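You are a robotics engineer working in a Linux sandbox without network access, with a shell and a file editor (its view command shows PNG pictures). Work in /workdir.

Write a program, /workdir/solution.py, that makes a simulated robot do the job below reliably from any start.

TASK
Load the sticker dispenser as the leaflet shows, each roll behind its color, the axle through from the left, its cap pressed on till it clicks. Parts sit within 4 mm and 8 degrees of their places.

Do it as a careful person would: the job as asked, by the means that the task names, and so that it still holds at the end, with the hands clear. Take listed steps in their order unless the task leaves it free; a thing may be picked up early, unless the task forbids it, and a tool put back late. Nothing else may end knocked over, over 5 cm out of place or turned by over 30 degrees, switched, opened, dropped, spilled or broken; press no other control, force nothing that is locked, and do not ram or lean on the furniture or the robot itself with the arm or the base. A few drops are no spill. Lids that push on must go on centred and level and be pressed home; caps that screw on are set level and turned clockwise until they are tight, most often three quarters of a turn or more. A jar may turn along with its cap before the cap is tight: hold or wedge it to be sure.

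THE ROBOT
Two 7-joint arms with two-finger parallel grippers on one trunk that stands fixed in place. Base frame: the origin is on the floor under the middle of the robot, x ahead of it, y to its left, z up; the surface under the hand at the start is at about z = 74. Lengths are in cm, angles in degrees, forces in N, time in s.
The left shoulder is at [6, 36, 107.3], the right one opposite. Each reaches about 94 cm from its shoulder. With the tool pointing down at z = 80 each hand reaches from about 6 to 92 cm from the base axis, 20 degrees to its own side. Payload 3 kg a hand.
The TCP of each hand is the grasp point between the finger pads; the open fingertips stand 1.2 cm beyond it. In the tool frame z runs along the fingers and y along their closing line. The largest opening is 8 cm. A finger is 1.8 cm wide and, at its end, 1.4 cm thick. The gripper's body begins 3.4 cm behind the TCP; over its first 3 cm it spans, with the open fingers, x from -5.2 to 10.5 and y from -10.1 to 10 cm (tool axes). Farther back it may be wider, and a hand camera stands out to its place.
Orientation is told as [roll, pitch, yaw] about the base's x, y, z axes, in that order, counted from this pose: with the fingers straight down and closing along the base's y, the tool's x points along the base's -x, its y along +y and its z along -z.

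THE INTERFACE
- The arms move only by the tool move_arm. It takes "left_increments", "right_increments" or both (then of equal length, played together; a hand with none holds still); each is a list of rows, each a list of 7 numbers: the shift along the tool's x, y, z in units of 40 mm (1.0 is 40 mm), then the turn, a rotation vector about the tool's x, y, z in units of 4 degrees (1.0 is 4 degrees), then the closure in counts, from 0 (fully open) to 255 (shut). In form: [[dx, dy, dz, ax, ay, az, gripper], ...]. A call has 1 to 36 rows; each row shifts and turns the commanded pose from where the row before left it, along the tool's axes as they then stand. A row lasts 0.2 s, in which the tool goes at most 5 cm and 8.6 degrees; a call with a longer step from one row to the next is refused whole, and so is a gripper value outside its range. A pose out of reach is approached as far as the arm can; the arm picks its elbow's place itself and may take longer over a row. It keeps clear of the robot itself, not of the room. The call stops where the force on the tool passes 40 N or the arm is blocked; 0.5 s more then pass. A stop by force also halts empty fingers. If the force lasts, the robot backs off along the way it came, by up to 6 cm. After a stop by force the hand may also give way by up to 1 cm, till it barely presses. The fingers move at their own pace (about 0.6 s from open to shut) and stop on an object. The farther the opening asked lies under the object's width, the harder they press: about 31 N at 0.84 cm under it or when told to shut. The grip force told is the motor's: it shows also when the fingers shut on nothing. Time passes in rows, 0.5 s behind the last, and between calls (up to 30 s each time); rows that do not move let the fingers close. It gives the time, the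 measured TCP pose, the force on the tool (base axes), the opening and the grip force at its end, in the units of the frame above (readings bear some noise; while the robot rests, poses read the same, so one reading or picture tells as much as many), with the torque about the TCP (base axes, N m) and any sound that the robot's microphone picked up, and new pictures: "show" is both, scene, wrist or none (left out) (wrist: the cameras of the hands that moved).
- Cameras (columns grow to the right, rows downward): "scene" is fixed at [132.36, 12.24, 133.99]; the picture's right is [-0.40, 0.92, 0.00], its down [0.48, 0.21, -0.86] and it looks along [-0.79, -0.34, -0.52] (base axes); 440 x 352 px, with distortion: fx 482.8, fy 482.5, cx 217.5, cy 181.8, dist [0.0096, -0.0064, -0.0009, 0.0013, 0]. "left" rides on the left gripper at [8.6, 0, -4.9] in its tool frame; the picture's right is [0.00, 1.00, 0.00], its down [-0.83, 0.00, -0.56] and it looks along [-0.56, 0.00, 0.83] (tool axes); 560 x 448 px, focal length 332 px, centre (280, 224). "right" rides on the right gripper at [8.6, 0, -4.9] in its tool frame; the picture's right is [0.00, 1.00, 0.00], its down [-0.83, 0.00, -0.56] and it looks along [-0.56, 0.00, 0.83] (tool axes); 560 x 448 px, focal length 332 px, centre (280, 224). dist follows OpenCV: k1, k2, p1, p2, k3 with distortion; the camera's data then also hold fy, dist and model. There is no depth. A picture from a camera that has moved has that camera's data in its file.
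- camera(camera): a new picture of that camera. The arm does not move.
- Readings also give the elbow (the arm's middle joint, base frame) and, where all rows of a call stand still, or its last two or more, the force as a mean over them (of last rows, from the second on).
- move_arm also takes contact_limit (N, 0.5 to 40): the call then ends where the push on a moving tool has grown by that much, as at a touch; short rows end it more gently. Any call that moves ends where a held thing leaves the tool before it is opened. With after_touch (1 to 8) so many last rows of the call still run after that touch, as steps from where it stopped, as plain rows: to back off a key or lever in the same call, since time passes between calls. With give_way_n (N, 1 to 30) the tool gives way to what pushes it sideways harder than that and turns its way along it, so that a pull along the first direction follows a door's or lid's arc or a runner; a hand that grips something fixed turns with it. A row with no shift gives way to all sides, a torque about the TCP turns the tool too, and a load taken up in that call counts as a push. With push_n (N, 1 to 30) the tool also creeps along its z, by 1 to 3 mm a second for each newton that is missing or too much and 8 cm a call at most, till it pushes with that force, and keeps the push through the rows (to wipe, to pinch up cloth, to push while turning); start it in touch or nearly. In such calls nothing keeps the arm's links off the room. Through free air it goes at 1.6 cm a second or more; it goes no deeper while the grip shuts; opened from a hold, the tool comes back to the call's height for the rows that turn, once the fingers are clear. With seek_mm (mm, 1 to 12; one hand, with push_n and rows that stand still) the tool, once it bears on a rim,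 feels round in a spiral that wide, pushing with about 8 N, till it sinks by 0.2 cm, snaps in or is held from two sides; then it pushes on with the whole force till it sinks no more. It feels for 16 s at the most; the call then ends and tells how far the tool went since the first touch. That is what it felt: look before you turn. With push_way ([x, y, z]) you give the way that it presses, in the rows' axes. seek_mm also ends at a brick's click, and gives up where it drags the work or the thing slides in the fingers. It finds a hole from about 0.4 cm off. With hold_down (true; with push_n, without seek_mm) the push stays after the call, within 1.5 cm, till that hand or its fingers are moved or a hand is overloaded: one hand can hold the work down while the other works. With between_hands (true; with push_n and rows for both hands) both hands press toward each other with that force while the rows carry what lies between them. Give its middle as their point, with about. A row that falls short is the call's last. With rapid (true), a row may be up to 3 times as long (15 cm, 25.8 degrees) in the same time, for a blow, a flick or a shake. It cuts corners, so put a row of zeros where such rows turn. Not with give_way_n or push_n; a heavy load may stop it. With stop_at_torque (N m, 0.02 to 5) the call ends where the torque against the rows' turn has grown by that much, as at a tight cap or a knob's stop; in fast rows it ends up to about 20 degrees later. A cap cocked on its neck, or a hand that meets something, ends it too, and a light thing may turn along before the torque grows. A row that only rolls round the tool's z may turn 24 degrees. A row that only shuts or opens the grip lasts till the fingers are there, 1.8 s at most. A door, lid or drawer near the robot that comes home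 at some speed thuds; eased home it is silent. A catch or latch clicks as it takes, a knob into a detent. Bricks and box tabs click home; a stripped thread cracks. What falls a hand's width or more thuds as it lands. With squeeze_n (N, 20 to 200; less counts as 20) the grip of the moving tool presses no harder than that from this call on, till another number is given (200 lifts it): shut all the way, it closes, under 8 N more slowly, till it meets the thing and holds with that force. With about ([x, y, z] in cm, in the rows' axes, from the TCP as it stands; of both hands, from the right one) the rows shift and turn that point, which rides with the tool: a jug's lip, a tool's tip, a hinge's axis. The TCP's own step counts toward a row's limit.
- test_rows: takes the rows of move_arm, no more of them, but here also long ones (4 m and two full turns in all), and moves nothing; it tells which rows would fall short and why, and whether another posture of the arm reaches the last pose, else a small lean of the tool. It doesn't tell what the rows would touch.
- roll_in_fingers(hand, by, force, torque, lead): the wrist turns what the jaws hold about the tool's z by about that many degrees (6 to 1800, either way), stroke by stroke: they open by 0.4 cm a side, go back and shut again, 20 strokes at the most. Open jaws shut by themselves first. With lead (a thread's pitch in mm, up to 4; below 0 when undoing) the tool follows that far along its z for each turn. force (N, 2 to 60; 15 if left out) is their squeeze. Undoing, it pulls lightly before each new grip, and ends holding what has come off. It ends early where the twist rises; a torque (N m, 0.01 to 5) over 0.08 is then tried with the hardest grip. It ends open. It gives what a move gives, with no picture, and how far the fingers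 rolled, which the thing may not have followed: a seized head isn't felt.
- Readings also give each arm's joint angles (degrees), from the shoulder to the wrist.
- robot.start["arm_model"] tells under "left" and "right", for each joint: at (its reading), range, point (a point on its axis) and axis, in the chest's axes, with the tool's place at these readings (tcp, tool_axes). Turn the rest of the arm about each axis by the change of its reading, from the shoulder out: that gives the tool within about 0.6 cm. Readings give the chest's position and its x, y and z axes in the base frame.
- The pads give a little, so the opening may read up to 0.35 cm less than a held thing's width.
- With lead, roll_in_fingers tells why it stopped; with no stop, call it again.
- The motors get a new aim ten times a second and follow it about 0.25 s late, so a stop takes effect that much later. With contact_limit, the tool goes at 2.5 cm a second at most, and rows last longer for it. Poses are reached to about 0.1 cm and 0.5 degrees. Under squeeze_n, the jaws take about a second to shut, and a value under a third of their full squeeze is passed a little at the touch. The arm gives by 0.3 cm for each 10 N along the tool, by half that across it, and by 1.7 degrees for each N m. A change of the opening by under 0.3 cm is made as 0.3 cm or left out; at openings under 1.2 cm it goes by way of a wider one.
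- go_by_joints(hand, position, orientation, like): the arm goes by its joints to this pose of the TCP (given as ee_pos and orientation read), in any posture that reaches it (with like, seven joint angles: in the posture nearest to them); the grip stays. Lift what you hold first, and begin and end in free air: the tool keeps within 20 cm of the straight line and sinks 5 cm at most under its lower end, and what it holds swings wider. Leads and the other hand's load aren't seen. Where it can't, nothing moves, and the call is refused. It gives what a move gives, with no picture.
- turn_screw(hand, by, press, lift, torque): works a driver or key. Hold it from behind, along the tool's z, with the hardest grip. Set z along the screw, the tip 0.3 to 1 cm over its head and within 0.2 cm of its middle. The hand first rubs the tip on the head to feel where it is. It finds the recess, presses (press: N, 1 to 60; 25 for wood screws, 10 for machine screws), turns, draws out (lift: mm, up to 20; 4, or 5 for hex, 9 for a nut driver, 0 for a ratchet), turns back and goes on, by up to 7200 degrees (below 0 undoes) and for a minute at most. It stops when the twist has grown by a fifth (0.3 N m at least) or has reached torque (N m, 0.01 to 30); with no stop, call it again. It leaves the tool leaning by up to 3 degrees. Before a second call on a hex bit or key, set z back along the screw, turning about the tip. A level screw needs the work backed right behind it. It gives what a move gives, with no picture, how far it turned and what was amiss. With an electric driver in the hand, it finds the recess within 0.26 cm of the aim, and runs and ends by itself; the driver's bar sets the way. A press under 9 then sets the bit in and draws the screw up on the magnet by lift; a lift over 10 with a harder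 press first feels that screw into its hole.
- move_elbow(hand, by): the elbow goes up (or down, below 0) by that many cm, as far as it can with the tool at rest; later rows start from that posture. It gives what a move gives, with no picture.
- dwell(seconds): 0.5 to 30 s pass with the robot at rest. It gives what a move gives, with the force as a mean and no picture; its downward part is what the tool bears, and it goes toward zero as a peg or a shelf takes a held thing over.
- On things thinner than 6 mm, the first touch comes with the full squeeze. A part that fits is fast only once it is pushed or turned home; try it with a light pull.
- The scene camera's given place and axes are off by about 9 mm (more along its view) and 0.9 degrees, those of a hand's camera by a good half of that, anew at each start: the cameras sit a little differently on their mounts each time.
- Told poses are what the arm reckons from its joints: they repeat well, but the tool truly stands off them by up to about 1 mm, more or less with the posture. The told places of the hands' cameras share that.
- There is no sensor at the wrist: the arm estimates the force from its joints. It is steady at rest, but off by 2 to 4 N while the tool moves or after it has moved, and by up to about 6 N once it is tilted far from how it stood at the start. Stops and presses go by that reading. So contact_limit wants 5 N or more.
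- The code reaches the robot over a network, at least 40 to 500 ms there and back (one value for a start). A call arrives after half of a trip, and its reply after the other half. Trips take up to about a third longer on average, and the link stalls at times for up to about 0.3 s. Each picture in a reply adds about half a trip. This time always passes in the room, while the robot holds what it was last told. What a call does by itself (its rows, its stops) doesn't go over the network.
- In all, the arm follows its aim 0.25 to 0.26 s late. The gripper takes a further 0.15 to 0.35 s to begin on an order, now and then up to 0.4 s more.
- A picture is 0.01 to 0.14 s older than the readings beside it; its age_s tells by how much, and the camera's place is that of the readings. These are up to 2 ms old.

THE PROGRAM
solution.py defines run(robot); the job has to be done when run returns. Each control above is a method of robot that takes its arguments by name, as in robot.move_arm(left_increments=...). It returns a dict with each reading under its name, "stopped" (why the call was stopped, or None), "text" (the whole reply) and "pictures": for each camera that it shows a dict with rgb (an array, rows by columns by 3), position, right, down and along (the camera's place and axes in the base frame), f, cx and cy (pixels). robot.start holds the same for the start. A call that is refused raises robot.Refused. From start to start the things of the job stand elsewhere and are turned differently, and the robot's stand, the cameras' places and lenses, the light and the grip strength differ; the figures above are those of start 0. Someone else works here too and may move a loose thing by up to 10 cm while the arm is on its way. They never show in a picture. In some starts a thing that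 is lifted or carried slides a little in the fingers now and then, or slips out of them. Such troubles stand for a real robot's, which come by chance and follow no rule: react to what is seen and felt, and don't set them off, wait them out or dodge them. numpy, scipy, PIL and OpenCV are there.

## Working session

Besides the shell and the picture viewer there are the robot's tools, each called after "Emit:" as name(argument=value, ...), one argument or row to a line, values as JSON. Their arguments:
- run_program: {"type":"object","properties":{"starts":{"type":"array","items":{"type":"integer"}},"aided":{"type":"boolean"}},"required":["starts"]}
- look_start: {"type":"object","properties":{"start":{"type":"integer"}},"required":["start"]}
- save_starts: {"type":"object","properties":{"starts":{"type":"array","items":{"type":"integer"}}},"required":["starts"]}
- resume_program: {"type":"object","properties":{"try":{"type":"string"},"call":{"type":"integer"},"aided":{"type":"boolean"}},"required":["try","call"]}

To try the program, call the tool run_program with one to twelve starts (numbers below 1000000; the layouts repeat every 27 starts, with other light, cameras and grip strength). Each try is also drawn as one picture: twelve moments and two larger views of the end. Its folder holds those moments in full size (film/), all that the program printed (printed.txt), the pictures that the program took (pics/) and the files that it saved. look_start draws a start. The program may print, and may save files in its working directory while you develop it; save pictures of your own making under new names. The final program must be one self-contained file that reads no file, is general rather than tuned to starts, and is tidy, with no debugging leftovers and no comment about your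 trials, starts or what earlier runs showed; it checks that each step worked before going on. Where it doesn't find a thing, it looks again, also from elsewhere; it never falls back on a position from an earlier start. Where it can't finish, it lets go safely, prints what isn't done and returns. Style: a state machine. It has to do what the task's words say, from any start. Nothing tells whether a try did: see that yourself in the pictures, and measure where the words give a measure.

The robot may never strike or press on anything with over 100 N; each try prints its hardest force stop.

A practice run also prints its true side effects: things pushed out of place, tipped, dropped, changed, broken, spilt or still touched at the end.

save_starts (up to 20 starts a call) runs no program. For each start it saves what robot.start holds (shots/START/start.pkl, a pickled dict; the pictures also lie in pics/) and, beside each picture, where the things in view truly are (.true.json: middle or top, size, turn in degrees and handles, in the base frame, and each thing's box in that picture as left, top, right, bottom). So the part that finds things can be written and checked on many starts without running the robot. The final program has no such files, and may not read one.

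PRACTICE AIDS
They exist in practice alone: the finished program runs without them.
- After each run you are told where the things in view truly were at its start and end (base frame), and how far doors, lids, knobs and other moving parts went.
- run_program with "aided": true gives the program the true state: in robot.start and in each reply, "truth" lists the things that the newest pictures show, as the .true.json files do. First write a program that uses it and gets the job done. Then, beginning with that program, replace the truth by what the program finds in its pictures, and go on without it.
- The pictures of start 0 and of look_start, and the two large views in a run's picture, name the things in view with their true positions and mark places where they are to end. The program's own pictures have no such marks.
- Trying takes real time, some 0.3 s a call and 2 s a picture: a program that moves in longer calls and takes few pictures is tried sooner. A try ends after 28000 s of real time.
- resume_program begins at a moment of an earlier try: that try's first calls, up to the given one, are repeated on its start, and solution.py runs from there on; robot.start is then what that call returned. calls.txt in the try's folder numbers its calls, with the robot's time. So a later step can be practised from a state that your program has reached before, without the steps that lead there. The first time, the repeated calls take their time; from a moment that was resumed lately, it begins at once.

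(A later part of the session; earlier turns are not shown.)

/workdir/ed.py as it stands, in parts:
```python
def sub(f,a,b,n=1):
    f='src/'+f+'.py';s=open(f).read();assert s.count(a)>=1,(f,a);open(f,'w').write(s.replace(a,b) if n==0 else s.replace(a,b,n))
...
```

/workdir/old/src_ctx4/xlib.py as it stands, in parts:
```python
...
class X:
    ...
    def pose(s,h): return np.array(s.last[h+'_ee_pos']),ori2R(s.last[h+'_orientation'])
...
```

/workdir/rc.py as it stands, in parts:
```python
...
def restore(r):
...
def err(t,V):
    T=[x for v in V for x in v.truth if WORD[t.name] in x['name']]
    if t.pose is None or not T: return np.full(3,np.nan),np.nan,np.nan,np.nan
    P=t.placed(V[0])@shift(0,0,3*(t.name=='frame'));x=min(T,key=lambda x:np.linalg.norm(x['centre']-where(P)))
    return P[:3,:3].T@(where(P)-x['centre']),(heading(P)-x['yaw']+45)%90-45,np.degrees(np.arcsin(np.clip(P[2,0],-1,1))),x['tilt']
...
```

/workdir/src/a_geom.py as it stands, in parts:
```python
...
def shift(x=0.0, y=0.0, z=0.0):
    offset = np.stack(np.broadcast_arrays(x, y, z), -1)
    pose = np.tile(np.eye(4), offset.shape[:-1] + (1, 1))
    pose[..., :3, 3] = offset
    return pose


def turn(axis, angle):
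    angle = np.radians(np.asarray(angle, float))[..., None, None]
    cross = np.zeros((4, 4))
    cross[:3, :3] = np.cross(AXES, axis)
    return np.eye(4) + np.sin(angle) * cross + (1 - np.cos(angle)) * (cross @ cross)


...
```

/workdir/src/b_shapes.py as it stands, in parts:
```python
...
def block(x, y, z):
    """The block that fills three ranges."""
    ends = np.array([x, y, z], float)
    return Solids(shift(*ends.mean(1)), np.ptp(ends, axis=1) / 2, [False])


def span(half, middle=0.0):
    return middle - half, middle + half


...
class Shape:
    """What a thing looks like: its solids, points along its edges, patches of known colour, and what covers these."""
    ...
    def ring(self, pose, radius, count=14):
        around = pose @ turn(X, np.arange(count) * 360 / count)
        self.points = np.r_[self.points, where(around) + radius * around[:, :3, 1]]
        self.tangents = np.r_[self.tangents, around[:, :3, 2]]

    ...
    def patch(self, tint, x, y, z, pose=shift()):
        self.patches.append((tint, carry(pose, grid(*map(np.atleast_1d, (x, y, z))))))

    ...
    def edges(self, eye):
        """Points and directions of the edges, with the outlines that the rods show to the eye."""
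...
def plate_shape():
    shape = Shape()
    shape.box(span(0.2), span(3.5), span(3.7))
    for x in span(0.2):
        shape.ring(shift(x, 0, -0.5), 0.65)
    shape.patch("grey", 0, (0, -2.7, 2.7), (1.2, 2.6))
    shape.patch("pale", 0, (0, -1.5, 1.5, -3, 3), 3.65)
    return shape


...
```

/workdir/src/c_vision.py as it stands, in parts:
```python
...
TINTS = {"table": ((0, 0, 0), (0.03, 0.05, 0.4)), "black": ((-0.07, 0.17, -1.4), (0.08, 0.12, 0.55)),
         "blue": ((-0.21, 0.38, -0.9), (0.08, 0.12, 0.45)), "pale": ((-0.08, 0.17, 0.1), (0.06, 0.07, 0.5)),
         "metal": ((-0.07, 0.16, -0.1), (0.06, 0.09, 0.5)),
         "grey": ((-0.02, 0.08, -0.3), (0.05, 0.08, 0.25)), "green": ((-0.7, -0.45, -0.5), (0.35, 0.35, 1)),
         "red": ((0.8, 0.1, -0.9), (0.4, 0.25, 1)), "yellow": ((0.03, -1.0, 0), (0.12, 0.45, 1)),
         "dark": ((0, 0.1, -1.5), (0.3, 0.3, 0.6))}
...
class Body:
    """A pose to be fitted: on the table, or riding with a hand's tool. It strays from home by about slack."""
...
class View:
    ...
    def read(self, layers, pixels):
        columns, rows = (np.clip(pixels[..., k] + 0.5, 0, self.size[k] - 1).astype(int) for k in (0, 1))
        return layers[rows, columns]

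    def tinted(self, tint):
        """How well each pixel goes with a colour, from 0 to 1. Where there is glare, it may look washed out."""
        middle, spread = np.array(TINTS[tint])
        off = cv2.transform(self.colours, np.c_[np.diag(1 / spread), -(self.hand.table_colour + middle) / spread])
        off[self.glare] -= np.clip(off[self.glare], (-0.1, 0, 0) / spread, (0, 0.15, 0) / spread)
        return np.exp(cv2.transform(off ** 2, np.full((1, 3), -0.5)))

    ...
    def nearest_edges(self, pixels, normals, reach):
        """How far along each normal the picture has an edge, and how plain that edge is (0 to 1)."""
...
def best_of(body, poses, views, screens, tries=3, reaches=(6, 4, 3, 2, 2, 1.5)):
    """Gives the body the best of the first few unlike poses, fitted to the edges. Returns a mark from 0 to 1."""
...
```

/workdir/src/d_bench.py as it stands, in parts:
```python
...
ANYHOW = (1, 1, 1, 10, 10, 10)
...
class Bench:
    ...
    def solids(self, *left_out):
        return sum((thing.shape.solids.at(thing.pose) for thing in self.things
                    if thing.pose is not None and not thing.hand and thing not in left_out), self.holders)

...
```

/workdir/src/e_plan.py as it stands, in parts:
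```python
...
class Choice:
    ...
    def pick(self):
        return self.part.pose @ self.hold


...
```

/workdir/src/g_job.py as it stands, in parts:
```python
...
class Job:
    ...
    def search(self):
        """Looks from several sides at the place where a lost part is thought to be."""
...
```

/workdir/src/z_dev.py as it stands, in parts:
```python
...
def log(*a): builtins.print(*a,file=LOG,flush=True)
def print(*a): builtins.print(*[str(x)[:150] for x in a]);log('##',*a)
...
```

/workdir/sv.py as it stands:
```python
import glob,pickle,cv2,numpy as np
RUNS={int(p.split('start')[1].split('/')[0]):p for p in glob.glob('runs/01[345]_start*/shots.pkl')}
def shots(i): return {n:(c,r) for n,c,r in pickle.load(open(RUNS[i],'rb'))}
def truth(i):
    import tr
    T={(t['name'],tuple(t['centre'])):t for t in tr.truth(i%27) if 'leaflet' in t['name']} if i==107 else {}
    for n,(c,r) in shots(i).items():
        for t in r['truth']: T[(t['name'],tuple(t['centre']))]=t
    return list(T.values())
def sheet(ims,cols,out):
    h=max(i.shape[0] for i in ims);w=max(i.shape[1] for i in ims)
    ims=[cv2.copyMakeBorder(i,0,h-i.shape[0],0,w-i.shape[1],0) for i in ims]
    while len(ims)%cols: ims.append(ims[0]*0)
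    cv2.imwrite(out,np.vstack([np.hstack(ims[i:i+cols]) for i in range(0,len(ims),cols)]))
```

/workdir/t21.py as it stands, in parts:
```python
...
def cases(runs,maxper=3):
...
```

```bash
cd /workdir && cat rc.py t21.py t25.py par.sh ed.py; NV=4 python rc.py 028_164:3,7
```

```text
from dv import *
import glob,sys,os
def recs(run):
    out=[]
    for f in sorted(glob.glob(f'runs/{run}*/rec.pkl')):
        R=pickle.load(open(f,'rb'))
        for k,r in enumerate(R): r['dir']=os.path.dirname(f);r['id']=r['dir'][5:].replace('_start','_')+':%d'%k
        out+=R
    return out
def restore(r):
    B=Bench();B.level=r['level'];B.holders,B.bounds,B.margins=(Solids(**d) for d in r['solids']);hs={}
    for s,(m,c) in r['hands'].items(): h=hs[s]=H();h.mount.pose=m;h.table_colour=c;h.side=s
    for t,(p,side,seated) in zip(B.things,r['things']):
        t.pose=t.home=p;t.seated=seated
        if seated: B.seat(t)
        if side: t.hand=hs[side];hs[side].load=t
    if len(B.margins.rods)==3:
        m=B.margins+B.bounds[[1]];m.poses[:,2,3]=B.level+.6-40;m.halves[:,2]=40;B.margins=m+block(span(22),(0,20),(-76,.6)).at(B.leaflet.pose)
    V=[View(hs[v['side']],dict(v['pic'],rgb=cv2.imread(r['dir']+'/p%d.png'%v['n'])[...,::-1]),v['gap']) for v in r['views']]
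    for v,w in zip(V,r['views']): v.truth=w['truth']
    return B,next(t for t in B.things if t.name==r['name']),V
WORD={'frame':'frame','left plate':'plate','right plate':'plate','axle':'dispenser axle','cap':'cap','guide bar':'bar','leaflet':'leaflet',**{c+' roll':c for c in BAYS}}
def err(t,V):
    T=[x for v in V for x in v.truth if WORD[t.name] in x['name']]
    if t.pose is None or not T: return np.full(3,np.nan),np.nan,np.nan,np.nan
    P=t.placed(V[0])@shift(0,0,3*(t.name=='frame'));x=min(T,key=lambda x:np.linalg.norm(x['centre']-where(P)))
    return P[:3,:3].T@(where(P)-x['centre']),(heading(P)-x['yaw']+45)%90-45,np.degrees(np.arcsin(np.clip(P[2,0],-1,1))),x['tilt']
def show(r,sc=1,crop=False,pose=None,k=0,pad=14):
    B,t,V=restore(r);t.pose=r['result'] if pose is None else pose;v=V[k]
    if t.pose is None: return (255*v.rgb[::-1,::-1,::-1]**.7).astype(np.uint8)
    im=draw(v,[(t.shape,t.placed(v),B.solids(t))],sc=sc,crop=crop,pad=pad);cv2.putText(im,'%s %.2f'%(r['id'],r['mark']),(4,14),0,.45,(255,255,0),1);return im
if __name__=='__main__':
    ims=[]
    for a in sys.argv[1:]:
        run,ks=a.split(':');R=recs(run.replace('_','_start'))
        for k in ks.split(','): r=R[int(k)];ims+=[show(r,k=j) for j in range(min(int(os.environ.get('NV',1)),len(r['views'])))]
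    sheet([cv2.resize(i,(420,336),interpolation=cv2.INTER_AREA) for i in ims],4,'v/a.png')
from rc import *
def cases(runs,maxper=3):
    out=[];seen=collections.Counter()
    for run in runs:
        for r in recs(run):
            if 'middle' not in r: continue
            T=[x for v in r['views'] for x in v['truth'] if WORD[r['name']] in x['name']]
            key=(r['dir'],r['name'],r['reach']>30,str(sorted({str(x['centre']) for x in T})))
            near=T and min(np.linalg.norm((x['centre'][:2]-np.array(r['middle'])[:2])) for x in T)<r['reach']
            seen[key,bool(near)]+=1
            if seen[key,bool(near)]<=maxper: out.append(r)
    return out
if __name__=='__main__':
  for r in cases(sys.argv[3:],int(sys.argv[2]))[int(sys.argv[1])::2]:
    if os.environ.get('ONLY','') not in r['name']: continue
    B,t,V=restore(r);t.pose=None;t0=time.time()
    m=B.locate(t,V,r.get('last',shift(*r['middle'][:2],80)),B.ground(.6,r['middle'],r['reach']))
    print(r['id'],t.name,len(V),r['reach'],'%.0fs %.2f'%(time.time()-t0,m),str(B.dbg).replace('np.float64(','').replace(')',''),'e%.1f'%np.linalg.norm(err(t,V)[0]),t.pose[2,:3],flush=True)
from rc import *
exec(open('src/f_hand.py').read())
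def full(r):
    B,t,V=restore(r);i=int(r['dir'].split('start')[1])
    class R: start=pickle.load(open(f'shots/{i%27}/start.pkl','rb'))
    hs=[Hand(R,'right',pointing(42,-28,130)),Hand(R,'left',pointing(42,30,130))]
    for h in hs: h.pose=h.aim=h.park;h.joints=h.kinematics.solve(h.park)
    t.pose=r['result']
    return B,t,V,hs,Planner(B,hs)
if __name__=='__main__':
    B,t,V,hs,PL=full(recs('023_start141')[25])
    c=PL.choose(t,t.fitting,B.frame.pose[None]);g=lookout(raised(c.pick,HOVER));print(c.pick,g,c.hand.kinematics.solve(g),c.hand.kinematics.solve(c.pick),c.hand.kinematics.low,c.hand.kinematics.high)
    h=c.hand;h.joints=np.array([41, 6, -3, 129, -6, 40, -137.]);h.pose=h.aim=h.kinematics.forward(h.joints)[0]
    print(len(list(PL.routes(h,g))))
export OMP_NUM_THREADS=1; f=$1; shift; timeout 570 python $f 0 "$@" > /tmp/o1 2>&1 & timeout 570 python $f 1 "$@" > /tmp/o2 2>&1; wait; cat /tmp/o1 /tmp/o2 | sort -s -k1,1V
def sub(f,a,b,n=1):
    f='src/'+f+'.py';s=open(f).read();assert s.count(a)>=1,(f,a);open(f,'w').write(s.replace(a,b) if n==0 else s.replace(a,b,n))
def cut(f,a,z,b):
    f='src/'+f+'.py';s=open(f).read();i=s.index(a);j=s.index(z,i+1) if z else len(s);open(f,'w').write(s[:i]+b+s[j:])
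```

View /workdir/v/a.png

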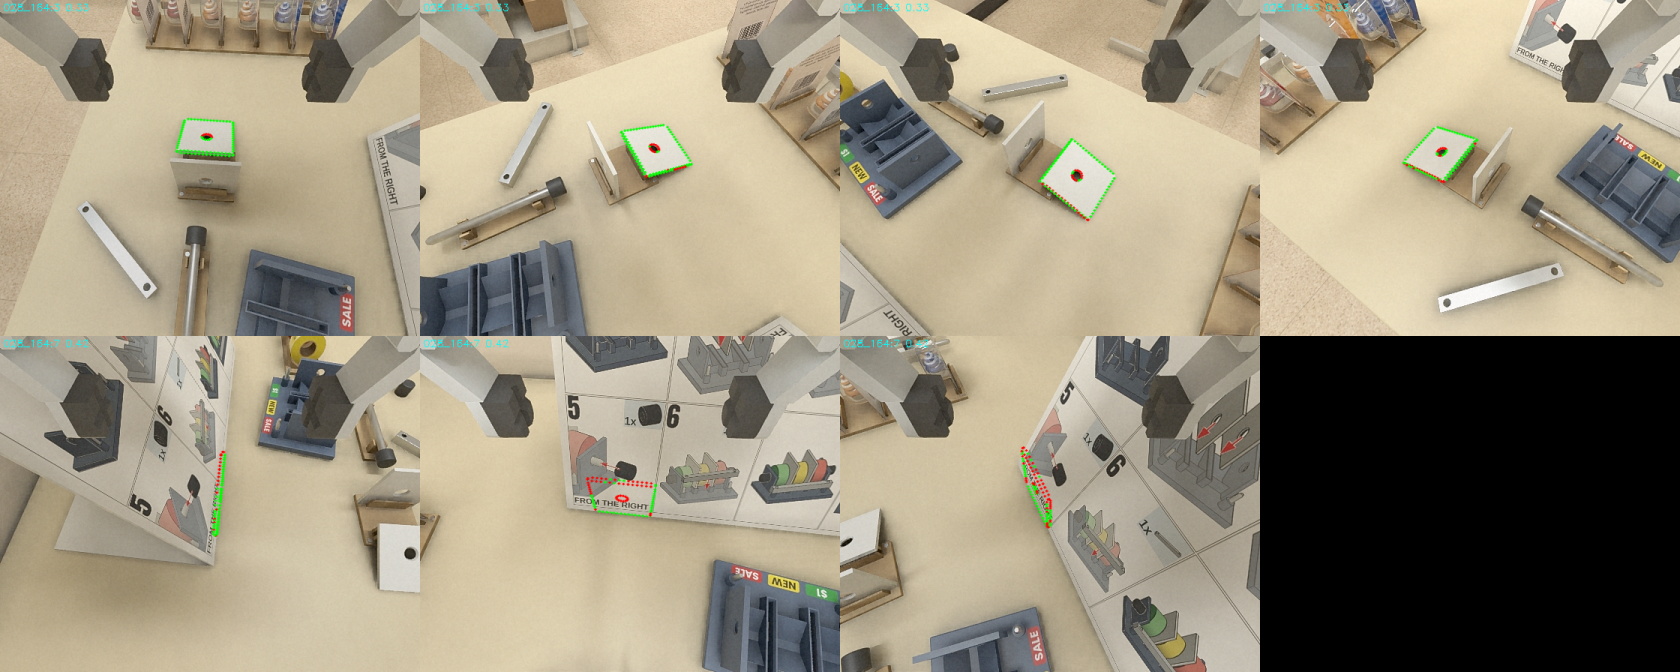

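```bash
cd /workdir && ls runs/028_start162 | grep -v '^p[0-9]'; cat dv.py; tail -25 runs/028_start162/printed.txt | cut -c1-200; ls runs | cut -c1-3 | uniq -c | tr '\n' ' '
```

```text
calls.txt
film
film.png
log.txt
pics
printed.txt
rec.pkl
solution.py
import sv,pickle,cv2,time
from sv import sheet
for f in ('a_geom','b_shapes','c_vision','d_bench','e_plan'): exec(open(f'src/{f}.py').read())
np.set_printoptions(suppress=True,precision=2,linewidth=200)
class H:
    def __init__(s): s.mount=Body(None,MOUNT,[.5]*3+[.5]*3,s); s.table_colour=None;s.load=None
NAMES=['right0','right1','right2','left0','left1','left2']
def load(i,names=NAMES):
    S=sv.shots(i);hs={'left':H(),'right':H()}
    return hs,[View(hs[S[n][0]],S[n][1]['pictures'][S[n][0]],8.0) for n in names]
def tposes(i):
    T=sv.truth(i);g=lambda w:[t for t in T if w in t['name']];o={}
    P=lambda t,yaw:shift(*t['centre'])@turn(Z,yaw)
    t=g('frame')[0];o['frame']=shift(0,0,-3)@P(t,t['yaw'])
    for k,t in enumerate(sorted(g('plate'),key=lambda t:t['centre'][0]+t['centre'][1])): o[f'plate{k}']=P(t,t['yaw'])
    u=g('plate')[0]['yaw']
    for c in ('green','yellow','red'): o[c]=P(g(c)[0],u)
    o['axle']=P(g('dispenser axle')[0],u)
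    o['cap']=P(g('cap')[0],0)@ALONG_Z
    t=g('bar')[0];o['bar']=P(t,t['yaw'])
    t=(g('leaflet')+[dict(centre=[104.,3.,0],yaw=-92,foot_top_z=[74.])])[0];o['leaflet']=shift(*t['centre'][:2],t['foot_top_z'][0])@turn(Z,t['yaw'])@shift(0,-9.65,0)
    return o
def draw(v,items,sc=2,crop=True,screens=None,pad=14):
    im=(255*v.rgb[...,::-1]**.7).astype(np.uint8);pts=[]
    for shape,pose,scr in items:
        _,px,nr,seen=v.edges(shape,pose,scr)
        if seen.sum()<1: continue
        off,w=v.nearest_edges(px[seen],nr[seen],2);pts+=list(zip(px[seen],off,w))
    if not pts: return np.zeros((10,10,3),np.uint8)
    a=np.array([p[0] for p in pts]);lo=np.maximum(a.min(0)-pad,0).astype(int) if crop else np.zeros(2,int);hi=(a.max(0)+pad).astype(int) if crop else v.size
    im=cv2.resize(im[lo[1]:hi[1],lo[0]:hi[0]],None,fx=sc,fy=sc,interpolation=cv2.INTER_CUBIC)
    for q,of,w in pts: cv2.circle(im,tuple(np.round(((q-lo+.5)*sc-.5)*16).astype(int).tolist()),18,(0,255,0) if w>0 and abs(of)<.7 else (0,0,255),-1,cv2.LINE_AA,4)
    return im[::-1,::-1].copy()
def dims(build,p0,obs,reaches,fixed=(),sig=.05):
    """obs: (view,pose,screens)"""
    p=dict(p0);keys=[k for k in p if k not in fixed]
    for reach in reaches:
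        sh=build(p);ds=[build({**p,k:p[k]+1e-5}) for k in keys];J=[];R=[];W=[]
        for v,pose,scr in obs:
            pts,px,nr,seen=v.edges(sh,pose,scr)
            if seen.sum()<4: continue
            off,w=v.nearest_edges(px[seen],nr[seen],reach);eye=where(inverse(pose)@v.camera)
            J.append(np.stack([((v.project(carry(pose,d.edges(eye)[0]))[0]-px)*nr).sum(1)[seen]/1e-5 if len(d.edges(eye)[0])==len(px) else 0*off for d in ds],1));R.append(off);W.append(w)
        J,R,W=map(np.concatenate,(J,R,W));e=R
        for _ in range(5):
            w=W/(1+(e/(.3*reach))**2);x=np.linalg.solve(J.T*w@J+np.eye(len(keys))/sig**2,J.T@(w*R));e=R-J@x
        for k,d in zip(keys,x): p[k]+=d
    print('res %.2f'%np.median(abs(e[W>0])),{k:round(float(v),3) for k,v in p.items()})
    return p
SH={'frame':frame_shape(),'plate0':plate_shape(),'plate1':plate_shape(),'axle':axle_shape(),'cap':cap_shape(),'bar':bar_shape(),**{c:roll_shape(c) for c in BAYS}}
def everything(name='cal1.pkl'):
    cal=pickle.load(open(name,'rb'));D={}
    for i in cal:
        hs,V=load(i)
        for h in hs: hs[h].mount.pose=cal[i][0][h]
        D[i]=(hs,V,cal[i][1])
    return D
def others(P,n,v): return sum((SH[m].solids.at(P[m]) for m in SH if m!=n),v.fingers)
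Setback in CARRY: dropped
Setback in CARRY: stopped (right hand): the held thing left the tool; the commanded pose is now the measured one
Not in place: left plate, right plate, green roll, yellow roll, red roll, axle, cap, guide bar
      1 003       1 004       1 005       1 006       1 007       1 008       1 009       1 010       1 011       1 012      12 013       8 014       7 015       2 016       3 017       6 018       4 019       8 020       1 021       6 022       8 023      12 025       1 026       1 027       8 028 
```

```bash
cd /workdir && NV=4 python rc.py 028_162:3,5
```

```text
(no output)
```

View /workdir/v/a.png

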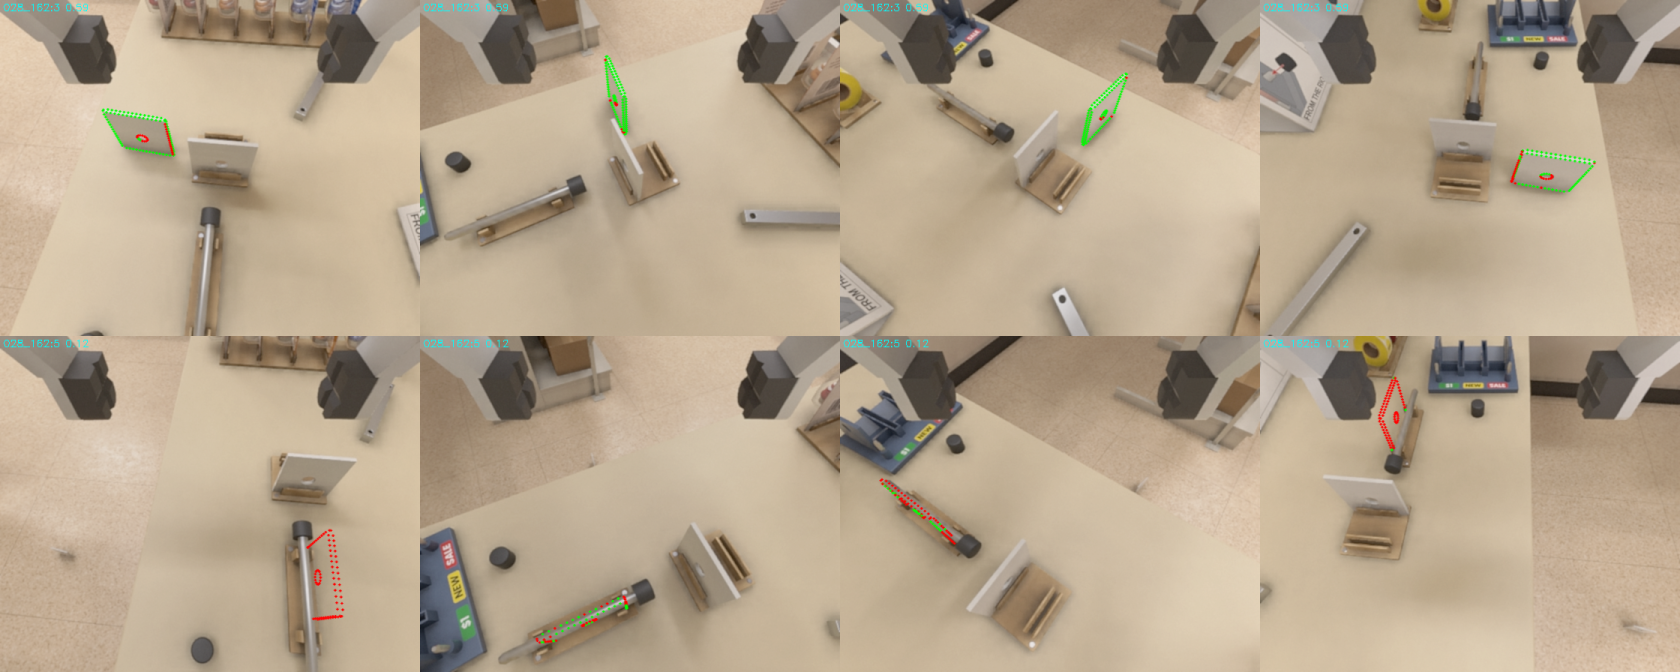

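```bash
cd /workdir && NV=2 python rc.py 028_161:3,4,5,6 028_168:5,8; sed -n '/^  10[4-9] /,/^  114 /p' runs/028_start161/log.txt | cut -c1-160 | head -14
```

```text
  106 go l 187.7 [64.31, 18.55, 85.6] F [1.4, -0.1, 0.6] g 8.01 [17, 25, 0, 122, 60, 21, 82]  
  108 mo l 190.5 [64.32, 18.54, 85.59] F [1.3, -0.2, 0.7] g 0.0   
  109 mo l 195.6 [64.44, 18.5, 76.09] F [-0.2, 1.1, 0.8] g 0.0  row 21 (left hand): TOUCH, as far along as the tool got 
  110 mo l 196.4 [64.4, 18.46, 76.08] F [0.4, 1.4, 3.9] g 0.0   
  111 mo l 198.7 [61.75, 20.52, 75.99] F [-0.6, 0.4, 0.1] g 0.88  row 8 (left hand): the force on the tool passed its limit at 46 N (the readings are from a 
## Setback in DRAG: stopped in row 8 (left hand): the force on the tool passed its limit at 46 N (the readings are from after the stop); the commanded pose is n
RECOVER
  112 mo l 200.7 [64.41, 18.56, 85.59] F [0.3, 1.1, -2.1] g 0.0   
SEARCH
  113 go l 203.5 [41.95, 29.96, 130.03] F [0.8, 1.5, -0.7] g 0.0 [9, -32, 0, 116, 0, 96, 9]  
  115 go r 207.7 [58.94, 15.05, 97.05] F [0.2, -0.2, 0.3] g 8.01 [42, 44, 2, 67, 4, 74, 42]  
  118 go r 211.5 [62.47, 8.95, 97.08] F [0.4, 0.0, 0.0] g 8.01 [38, 42, 2, 71, -4, 74, -20]  
  121 go r 215.3 [69.54, 8.92, 97.11] F [0.9, 0.3, 0.8] g 8.01 [36, 52, 1, 53, -8, 76, -81]  
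  124 go r 220.0 [41.99, -28.04, 130.0] F [1.3, -1.2, -0.4] g 8.01 [12, -31, 0, 116, 0, 96, 12]  
```

View /workdir/v/a.png

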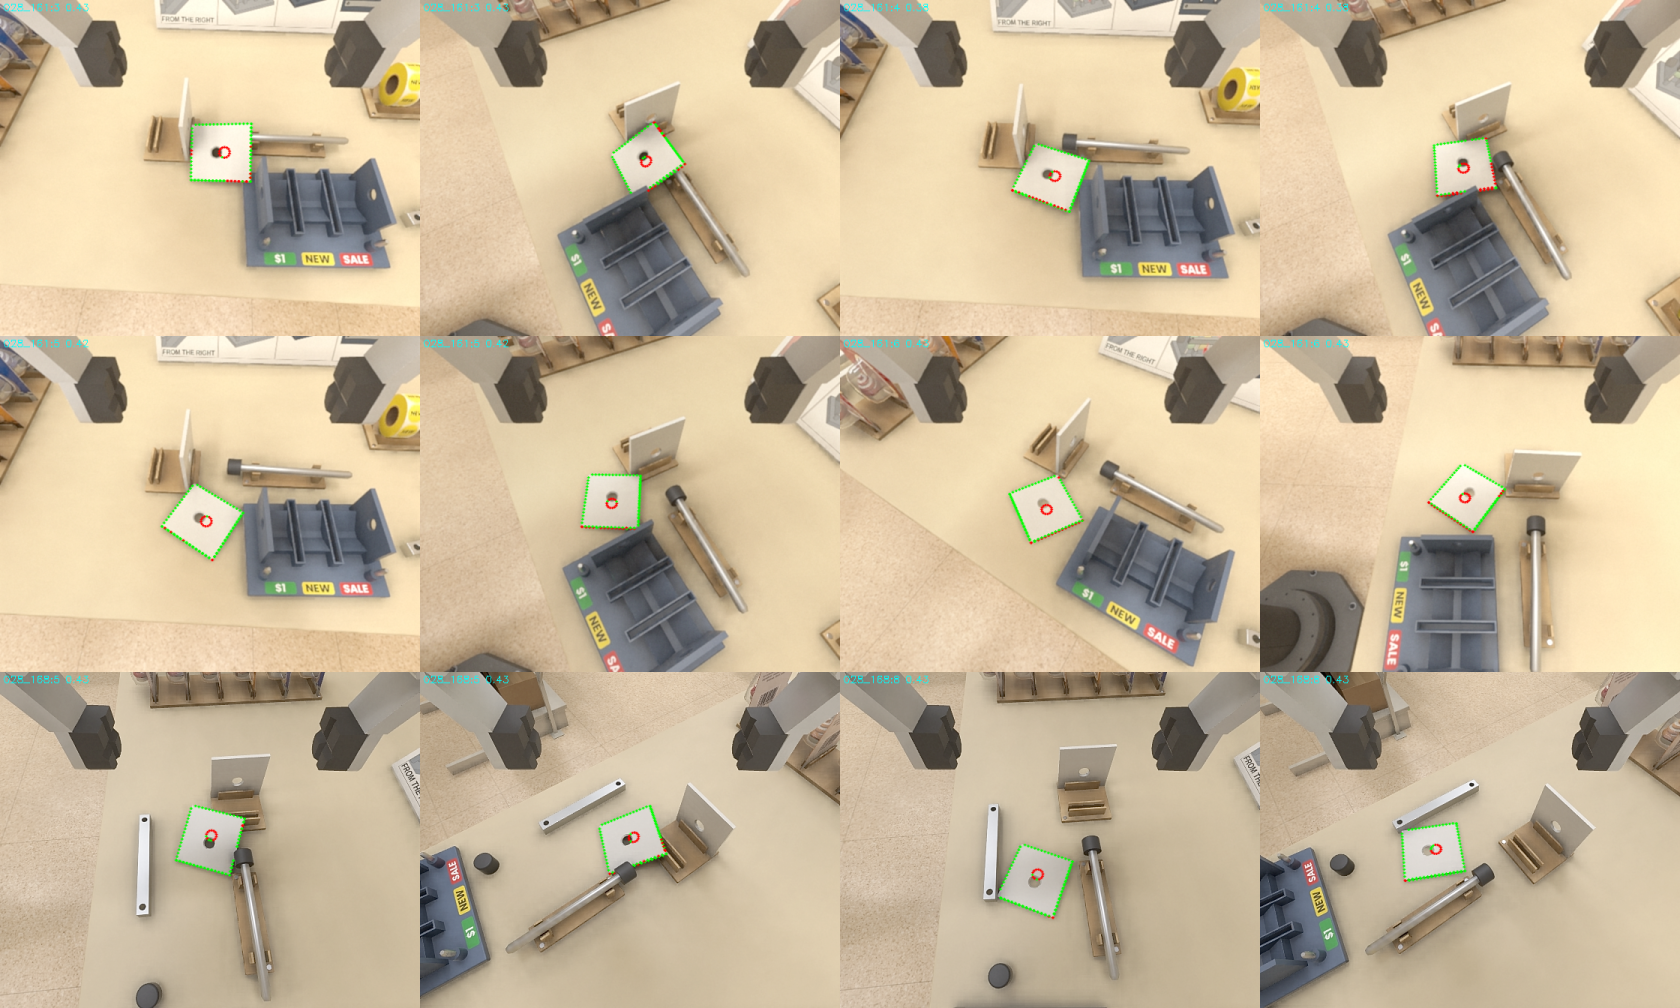

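```bash
cd /workdir && mkdir -p old/src_ctx7 && cp src/*.py old/src_ctx7/ && cat > /tmp/e.py <<'E'
from ed import *
sub('b_shapes','''        shape.ring(shift(x, 0, -0.5), 0.65)
    shape.patch("grey", 0, (0, -2.7, 2.7), (1.2, 2.6))
''','''        shape.ring(shift(x, 0, -0.5), 0.65)
    shape.patch("grey or pale", 0, (0, -2.7, 2.7), (1.7, 2.8))
''')
sub('c_vision','''        middle, spread = np.array(TINTS[tint])
''','''        if " or " in tint:
            return np.maximum(*map(self.tinted, tint.split(" or ")))
        middle, spread = np.array(TINTS[tint])
''')
E
python /tmp/e.py 2>&1 || PYTHONPATH=. python /tmp/e.py
cat > t30.py <<'E'
from t21 import *
import sys
# hole radius and side, from edges only
def shp(r):
    s=Shape();s.solids=block(span(.2),span(3.5),span(3.7))
    for x in span(.2): s.ring(shift(x,0,-.5),r,24)
    return s
for r in cases(['028'],1)[int(sys.argv[1])::2]:
    if r['reach']>30: continue
    B,t,V=restore(r);t.pose=r['result']
    if not np.linalg.norm(err(t,V)[0])<.5: continue
    scr=B.solids(t);out=[]
    for a in (0,180):
        row=[]
        for rad in (.55,.6,.65,.7):
            P=t.pose@turn(X,a);tot=n=0
            for v in V:
                _,px,nr,seen=v.edges(shp(rad),P,scr)
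                if seen.sum()>3: o,w=v.nearest_edges(px[seen],nr[seen],1.5);tot+=(np.minimum(2*w,1)*np.exp(-o**2)).sum();n+=seen.sum()
            row.append(tot/max(n,1))
        out.append(np.array(row))
    sup=[]
    for a in t.pose@t.lookalikes:
        b=Body(t.shape,a,ANYHOW);m=best_of(b,a[None],V,scr,1,(8,6,4,3,2,2,1.5));sup.append((b.support,m))
    print(r['id'],'nz%.2f'%t.pose[2,0],*out,np.array(sup)[:,0],np.array(sup)[:,1],flush=True)
E
sh par.sh t30.py
```

```text
028_161:3 nz0.89 [0.08 0.07 0.08 0.09] [0.51 0.55 0.49 0.39] [0.66 0.49 0.71 0.5 ] [0.59 0.44 0.58 0.3 ]
028_161:4 nz1.00 [0.14 0.11 0.1  0.11] [0.57 0.58 0.55 0.52] [0.63 0.42 0.71 0.45] [0.55 0.35 0.63 0.2 ]
028_161:5 nz1.00 [0.09 0.07 0.07 0.08] [0.51 0.54 0.56 0.56] [0.68 0.49 0.75 0.5 ] [0.64 0.46 0.66 0.33]
028_161:6 nz1.00 [0.12 0.08 0.05 0.05] [0.32 0.43 0.58 0.7 ] [0.69 0.5  0.76 0.5 ] [0.62 0.42 0.67 0.39]
028_161:7 nz1.00 [0.05 0.07 0.1  0.11] [0.21 0.38 0.6  0.78] [0.69 0.49 0.76 0.5 ] [0.64 0.44 0.67 0.37]
028_161:9 nz1.00 [0.09 0.07 0.07 0.09] [0.43 0.46 0.5  0.7 ] [0.66 0.62 0.71 0.51] [0.57 0.48 0.6  0.47]
028_161:10 nz1.00 [0.45 0.5  0.62 0.75] [0.13 0.1  0.07 0.07] [0.76 0.53 0.7  0.54] [0.65 0.49 0.62 0.43]
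028_162:3 nz-0.00 [0.34 0.38 0.47 0.58] [0.19 0.17 0.17 0.16] [0.73 0.54 0.69 0.54] [0.61 0.3  0.35 0.23]
028_163:1 nz1.00 [0.09 0.1  0.09 0.09] [0.26 0.37 0.5  0.59] [0.71 0.45 0.78 0.36] [0.64 0.32 0.69 0.31]
028_163:4 nz1.00 [0.06 0.04 0.06 0.07] [0.3  0.37 0.44 0.59] [0.72 0.42 0.77 0.41] [0.66 0.32 0.64 0.34]
028_163:11 nz-0.97 [0.19 0.19 0.14 0.1 ] [0.62 0.58 0.54 0.55] [0.64 0.5  0.7  0.5 ] [0.59 0.43 0.63 0.43]
028_163:13 nz1.00 [0.06 0.08 0.11 0.12] [0.22 0.28 0.37 0.59] [0.69 0.46 0.73 0.47] [0.63 0.38 0.66 0.38]
028_164:3 nz-0.93 [0.53 0.49 0.51 0.6 ] [0.19 0.21 0.21 0.19] [0.75 0.56 0.71 0.58] [0.68 0.22 0.58 0.5 ]
028_165:3 nz0.00 [0.35 0.39 0.46 0.54] [0.21 0.17 0.17 0.18] [0.76 0.59 0.72 0.58] [0.67 0.2  0.3  0.3 ]
028_165:5 nz0.08 [0.32 0.4  0.48 0.58] [0.18 0.17 0.17 0.17] [0.79 0.6  0.74 0.59] [0.71 0.33 0.37 0.2 ]
028_165:12 nz0.00 [0.4  0.44 0.52 0.65] [0.24 0.23 0.22 0.2 ] [0.78 0.57 0.73 0.6 ] [0.66 0.33 0.34 0.22]
028_166:1 nz0.00 [0.28 0.32 0.35 0.34] [0.32 0.31 0.29 0.27] [0.77] [0.65]
028_166:5 nz-0.00 [0.41 0.47 0.55 0.63] [0.26 0.25 0.24 0.27] [0.8  0.61 0.75 0.63] [0.7  0.38 0.37 0.23]
028_166:12 nz1.00 [0.18 0.16 0.15 0.17] [0.58 0.58 0.54 0.59] [0.72 0.54 0.78 0.54] [0.62 0.43 0.73 0.47]
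028_166:14 nz1.00 [0.14 0.13 0.13 0.14] [0.36 0.44 0.59 0.72] [0.74 0.5  0.8  0.5 ] [0.64 0.44 0.73 0.44]
028_166:20 nz1.00 [0.4  0.42 0.57 0.7 ] [0.12 0.1  0.13 0.15] [0.8  0.51 0.75 0.51] [0.75 0.45 0.66 0.45]
028_167:3 nz0.00 [0.39 0.44 0.52 0.61] [0.29 0.27 0.26 0.22] [0.7  0.5  0.67 0.5 ] [0.6  0.21 0.23 0.21]
028_167:10 nz0.00 [0.35 0.42 0.48 0.58] [0.18 0.13 0.11 0.08] [0.67 0.49 0.62 0.43] [0.52 0.2  0.31 0.2 ]
028_168:6 nz1.00 [0.14 0.15 0.12 0.1 ] [0.59 0.61 0.55 0.6 ] [0.7  0.55 0.76 0.56] [0.65 0.46 0.66 0.44]
028_168:7 nz-1.00 [0.15 0.11 0.11 0.11] [0.47 0.52 0.54 0.61] [0.75 0.53 0.81 0.51] [0.68 0.42 0.74 0.44]
028_168:8 nz1.00 [0.13 0.14 0.11 0.09] [0.46 0.45 0.49 0.6 ] [0.76 0.52 0.81 0.52] [0.71 0.43 0.7  0.42]
028_168:9 nz1.00 [0.11 0.09 0.1  0.12] [0.52 0.55 0.51 0.54] [0.78 0.51 0.83 0.53] [0.72 0.44 0.71 0.41]
028_168:10 nz1.00 [0.13 0.12 0.14 0.14] [0.45 0.51 0.51 0.55] [0.76 0.5  0.81 0.5 ] [0.68 0.44 0.72 0.43]
```

```bash
cd /workdir && cat > t31.py <<'E'
import glob,re,numpy as np,sys
np.set_printoptions(suppress=True,precision=1)
for f in sorted(glob.glob('runs/%s*/log.txt'%(sys.argv[1] if len(sys.argv)>1 else ''))):
    L=open(f).read().split('\n');pick=None;state='';prev=None
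    for i,l in enumerate(L):
        if re.fullmatch('[A-Z_]+',l): state=l
        m=re.match(r'PLANNED (.*?) (left|right) +(\S*) ?(\d+) \[(.*?)\] -> \[(.*?)\]',l)
        if m: pick=(m[1],m[3],m[4],np.array(m[5].split(),float),np.array(m[6].split(),float))
        m=re.match(r'  \d+ (mo|go) . ([\d.]+) \[(.*?)\]',l)
        if m:
            p=np.array(m[3].split(','),float)
            if 'left the tool' in l and pick:
                nxt=[re.findall(r'\[([^\[]*)\]$',x) for x in L[i:] if x.startswith('LOCATE')][:1]
                mk=[re.search(r' \d (\d\.\d\d)',x)[1] for x in L[i:] if x.startswith('LOCATE')][:1]
                print(f[5:-8],pick[0],pick[1],pick[2],state,'from pick',p-pick[3],'dt %.1f'%(float(m[2])-prev),'of %.0f'%np.linalg.norm((pick[4]-pick[3])[:2]),'landed',(np.array(nxt[0][0].split(),float)-p)[:2] if nxt and nxt[0] else '',mk)
            prev=float(m[2])
E
python t31.py; grep -A1 "^CARRY" runs/025_start149/log.txt | head -0; grep -B1 -A1 "^CARRY" runs/025_start149/log.txt | grep -v -e CARRY -e '--' | cut -c1-45 | paste - - | head
```

```text
016_start113 right plate  5 GRASP from pick [-0.1  0.1 12. ] dt 1.9 of 25 landed  []
017_start101 left plate  4 GRASP from pick [-0.1  0.1  3.1] dt 1.7 of 30 landed  []
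017_start101 green roll  0 GRASP from pick [ 0.2 -0.2 11.8] dt 1.6 of 22 landed  []
018_start113 right plate  6 GRASP from pick [-0.  -0.   3.1] dt 1.4 of 38 landed  []
020_start113 cap  3 CARRY from pick [-11.2   9.   12. ] dt 3.4 of 25 landed  ['0.38']
020_start131 red roll  0 GRASP from pick [0.1 0.  7. ] dt 2.0 of 19 landed  ['0.54']
020_start133 green roll  1 GRASP from pick [ 0.1 -0.2  6.8] dt 2.2 of 19 landed  ['0.56']
020_start133 cap turn 0 CARRY from pick [ 0.5  0.2 11.1] dt 1.6 of 6 landed  ['0.65']
023_start141 frame  0 GRASP from pick [-0.   0.1  8.4] dt 1.9 of 27 landed [ 0.4 -1.3] ['0.70']
023_start142 frame  0 GRASP from pick [-0.2 -0.   6.9] dt 1.9 of 3 landed [0.4 1.3] ['0.63']
023_start142 left plate  4 GRASP from pick [0.1 0.  7.6] dt 1.8 of 19 landed [-3.  -0.3] ['0.39']
023_start142 left plate turn[] 0 CARRY from pick [ 0.1 -0.1 11.8] dt 1.5 of 0 landed [-0.1 -0.1] ['0.44']
023_start142 left plate turn[] 0 CARRY from pick [0.  0.2 7.1] dt 3.5 of 0 landed [0.1 0.4] ['0.40']
023_start142 left plate  9 GRASP from pick [ 0.2 -0.   6.1] dt 1.6 of 24 landed [-2.7  0.8] ['0.39']
023_start142 left plate  9 CARRY from pick [-20.3   2.8  25. ] dt 5.4 of 24 landed [ 1.4 11.9] ['0.31']
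023_start146 green roll  0 CARRY from pick [ 1.5  1.1 11.7] dt 2.0 of 22 landed [ 0.3 -0.8] ['0.54']
023_start147 guide bar  0 CARRY from pick [-2.3 -0.  11.9] dt 1.6 of 17 landed [0.9 0.1] ['0.73']
025_start152 guide bar  3 GRASP from pick [0.1 0.  9. ] dt 1.8 of 15 landed [-0.5 -0.4] ['0.71']
025_start154 red roll  1 GRASP from pick [ 0.  -0.2  5.4] dt 1.7 of 19 landed [-0.1  0.3] ['0.56']
025_start154 red roll  1 GRASP from pick [ 0.1 -0.3  7.2] dt 2.0 of 19 landed [0.1 0.3] ['0.56']
025_start158 green roll  0 GRASP from pick [ 0.2 -0.1  6.1] dt 1.5 of 25 landed [-0.1  0.1] ['0.60']
025_start158 cap  1 GRASP from pick [-0.   0.1 12.1] dt 1.1 of 22 landed [2.1 7.8] ['0.53']
025_start158 guide bar  0 GRASP from pick [-0.1 -0.   6.5] dt 1.5 of 21 landed [ 0.1 -1.8] ['0.68']
025_start159 cap turn[0] 0 CARRY from pick [ 0.1  0.2 11.5] dt 1.6 of 2 landed [-5.  -4.3] ['0.55']
028_start162 left plate  0 CARRY from pick [-5.3  1.7 12.1] dt 1.8 of 31 landed [-10.3  -9.8] ['0.12']
028_start163 left plate turn[] 0 INSERT from pick [-43.2  16.1   0.3] dt 3.5 of 46 landed [0.5 0.4] ['0.49']
028_start165 left plate  0 GRASP from pick [-0.   0.1  5.7] dt 1.5 of 18 landed [0. 0.] ['0.71']
028_start166 right plate  8 CARRY from pick [-16.4  14.2  15.2] dt 2.1 of 37 landed [4.1 1.1] ['0.38']
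  36 mo l 70.0 [60.51, -20.53, 88.49] F [-0.1	  37 go l 71.8 [56.39, -16.64, 87.6] F [-0.4,
  57 mo l 106.3 [72.01, -8.33, 92.65] F [1.0,	  58 go l 108.4 [54.43, -16.01, 90.37] F [1.4
  85 mo r 154.8 [76.7, -8.61, 92.76] F [-0.4,	  86 go r 157.6 [58.34, -17.04, 90.39] F [-0.
  110 mo l 197.8 [31.33, -15.78, 90.35] F [0.	  111 go l 199.7 [52.61, -15.66, 86.99] F [-0
  136 mo l 237.5 [43.34, -16.07, 90.36] F [-0	  137 go l 243.3 [56.64, -16.82, 86.98] F [0.
  159 mo l 278.6 [37.12, -15.57, 90.29] F [0.	  160 go l 283.3 [60.37, -17.49, 87.01] F [1.
  181 mo l 317.1 [66.5, -7.92, 88.24] F [0.6,	  182 go l 322.2 [49.54, -14.9, 88.43] F [1.6
  217 mo l 394.6 [43.91, -2.22, 87.69] F [0.8	  218 go l 400.7 [45.06, -2.86, 82.28] F [0.7
  264 mo r 486.9 [44.21, -10.37, 87.7] F [1.0	  265 go r 488.8 [44.68, -2.78, 82.7] F [0.1,
  285 mo r 522.4 [44.71, -2.68, 87.6] F [0.5,	  286 go r 525.6 [66.21, -19.04, 85.94] F [0.
```

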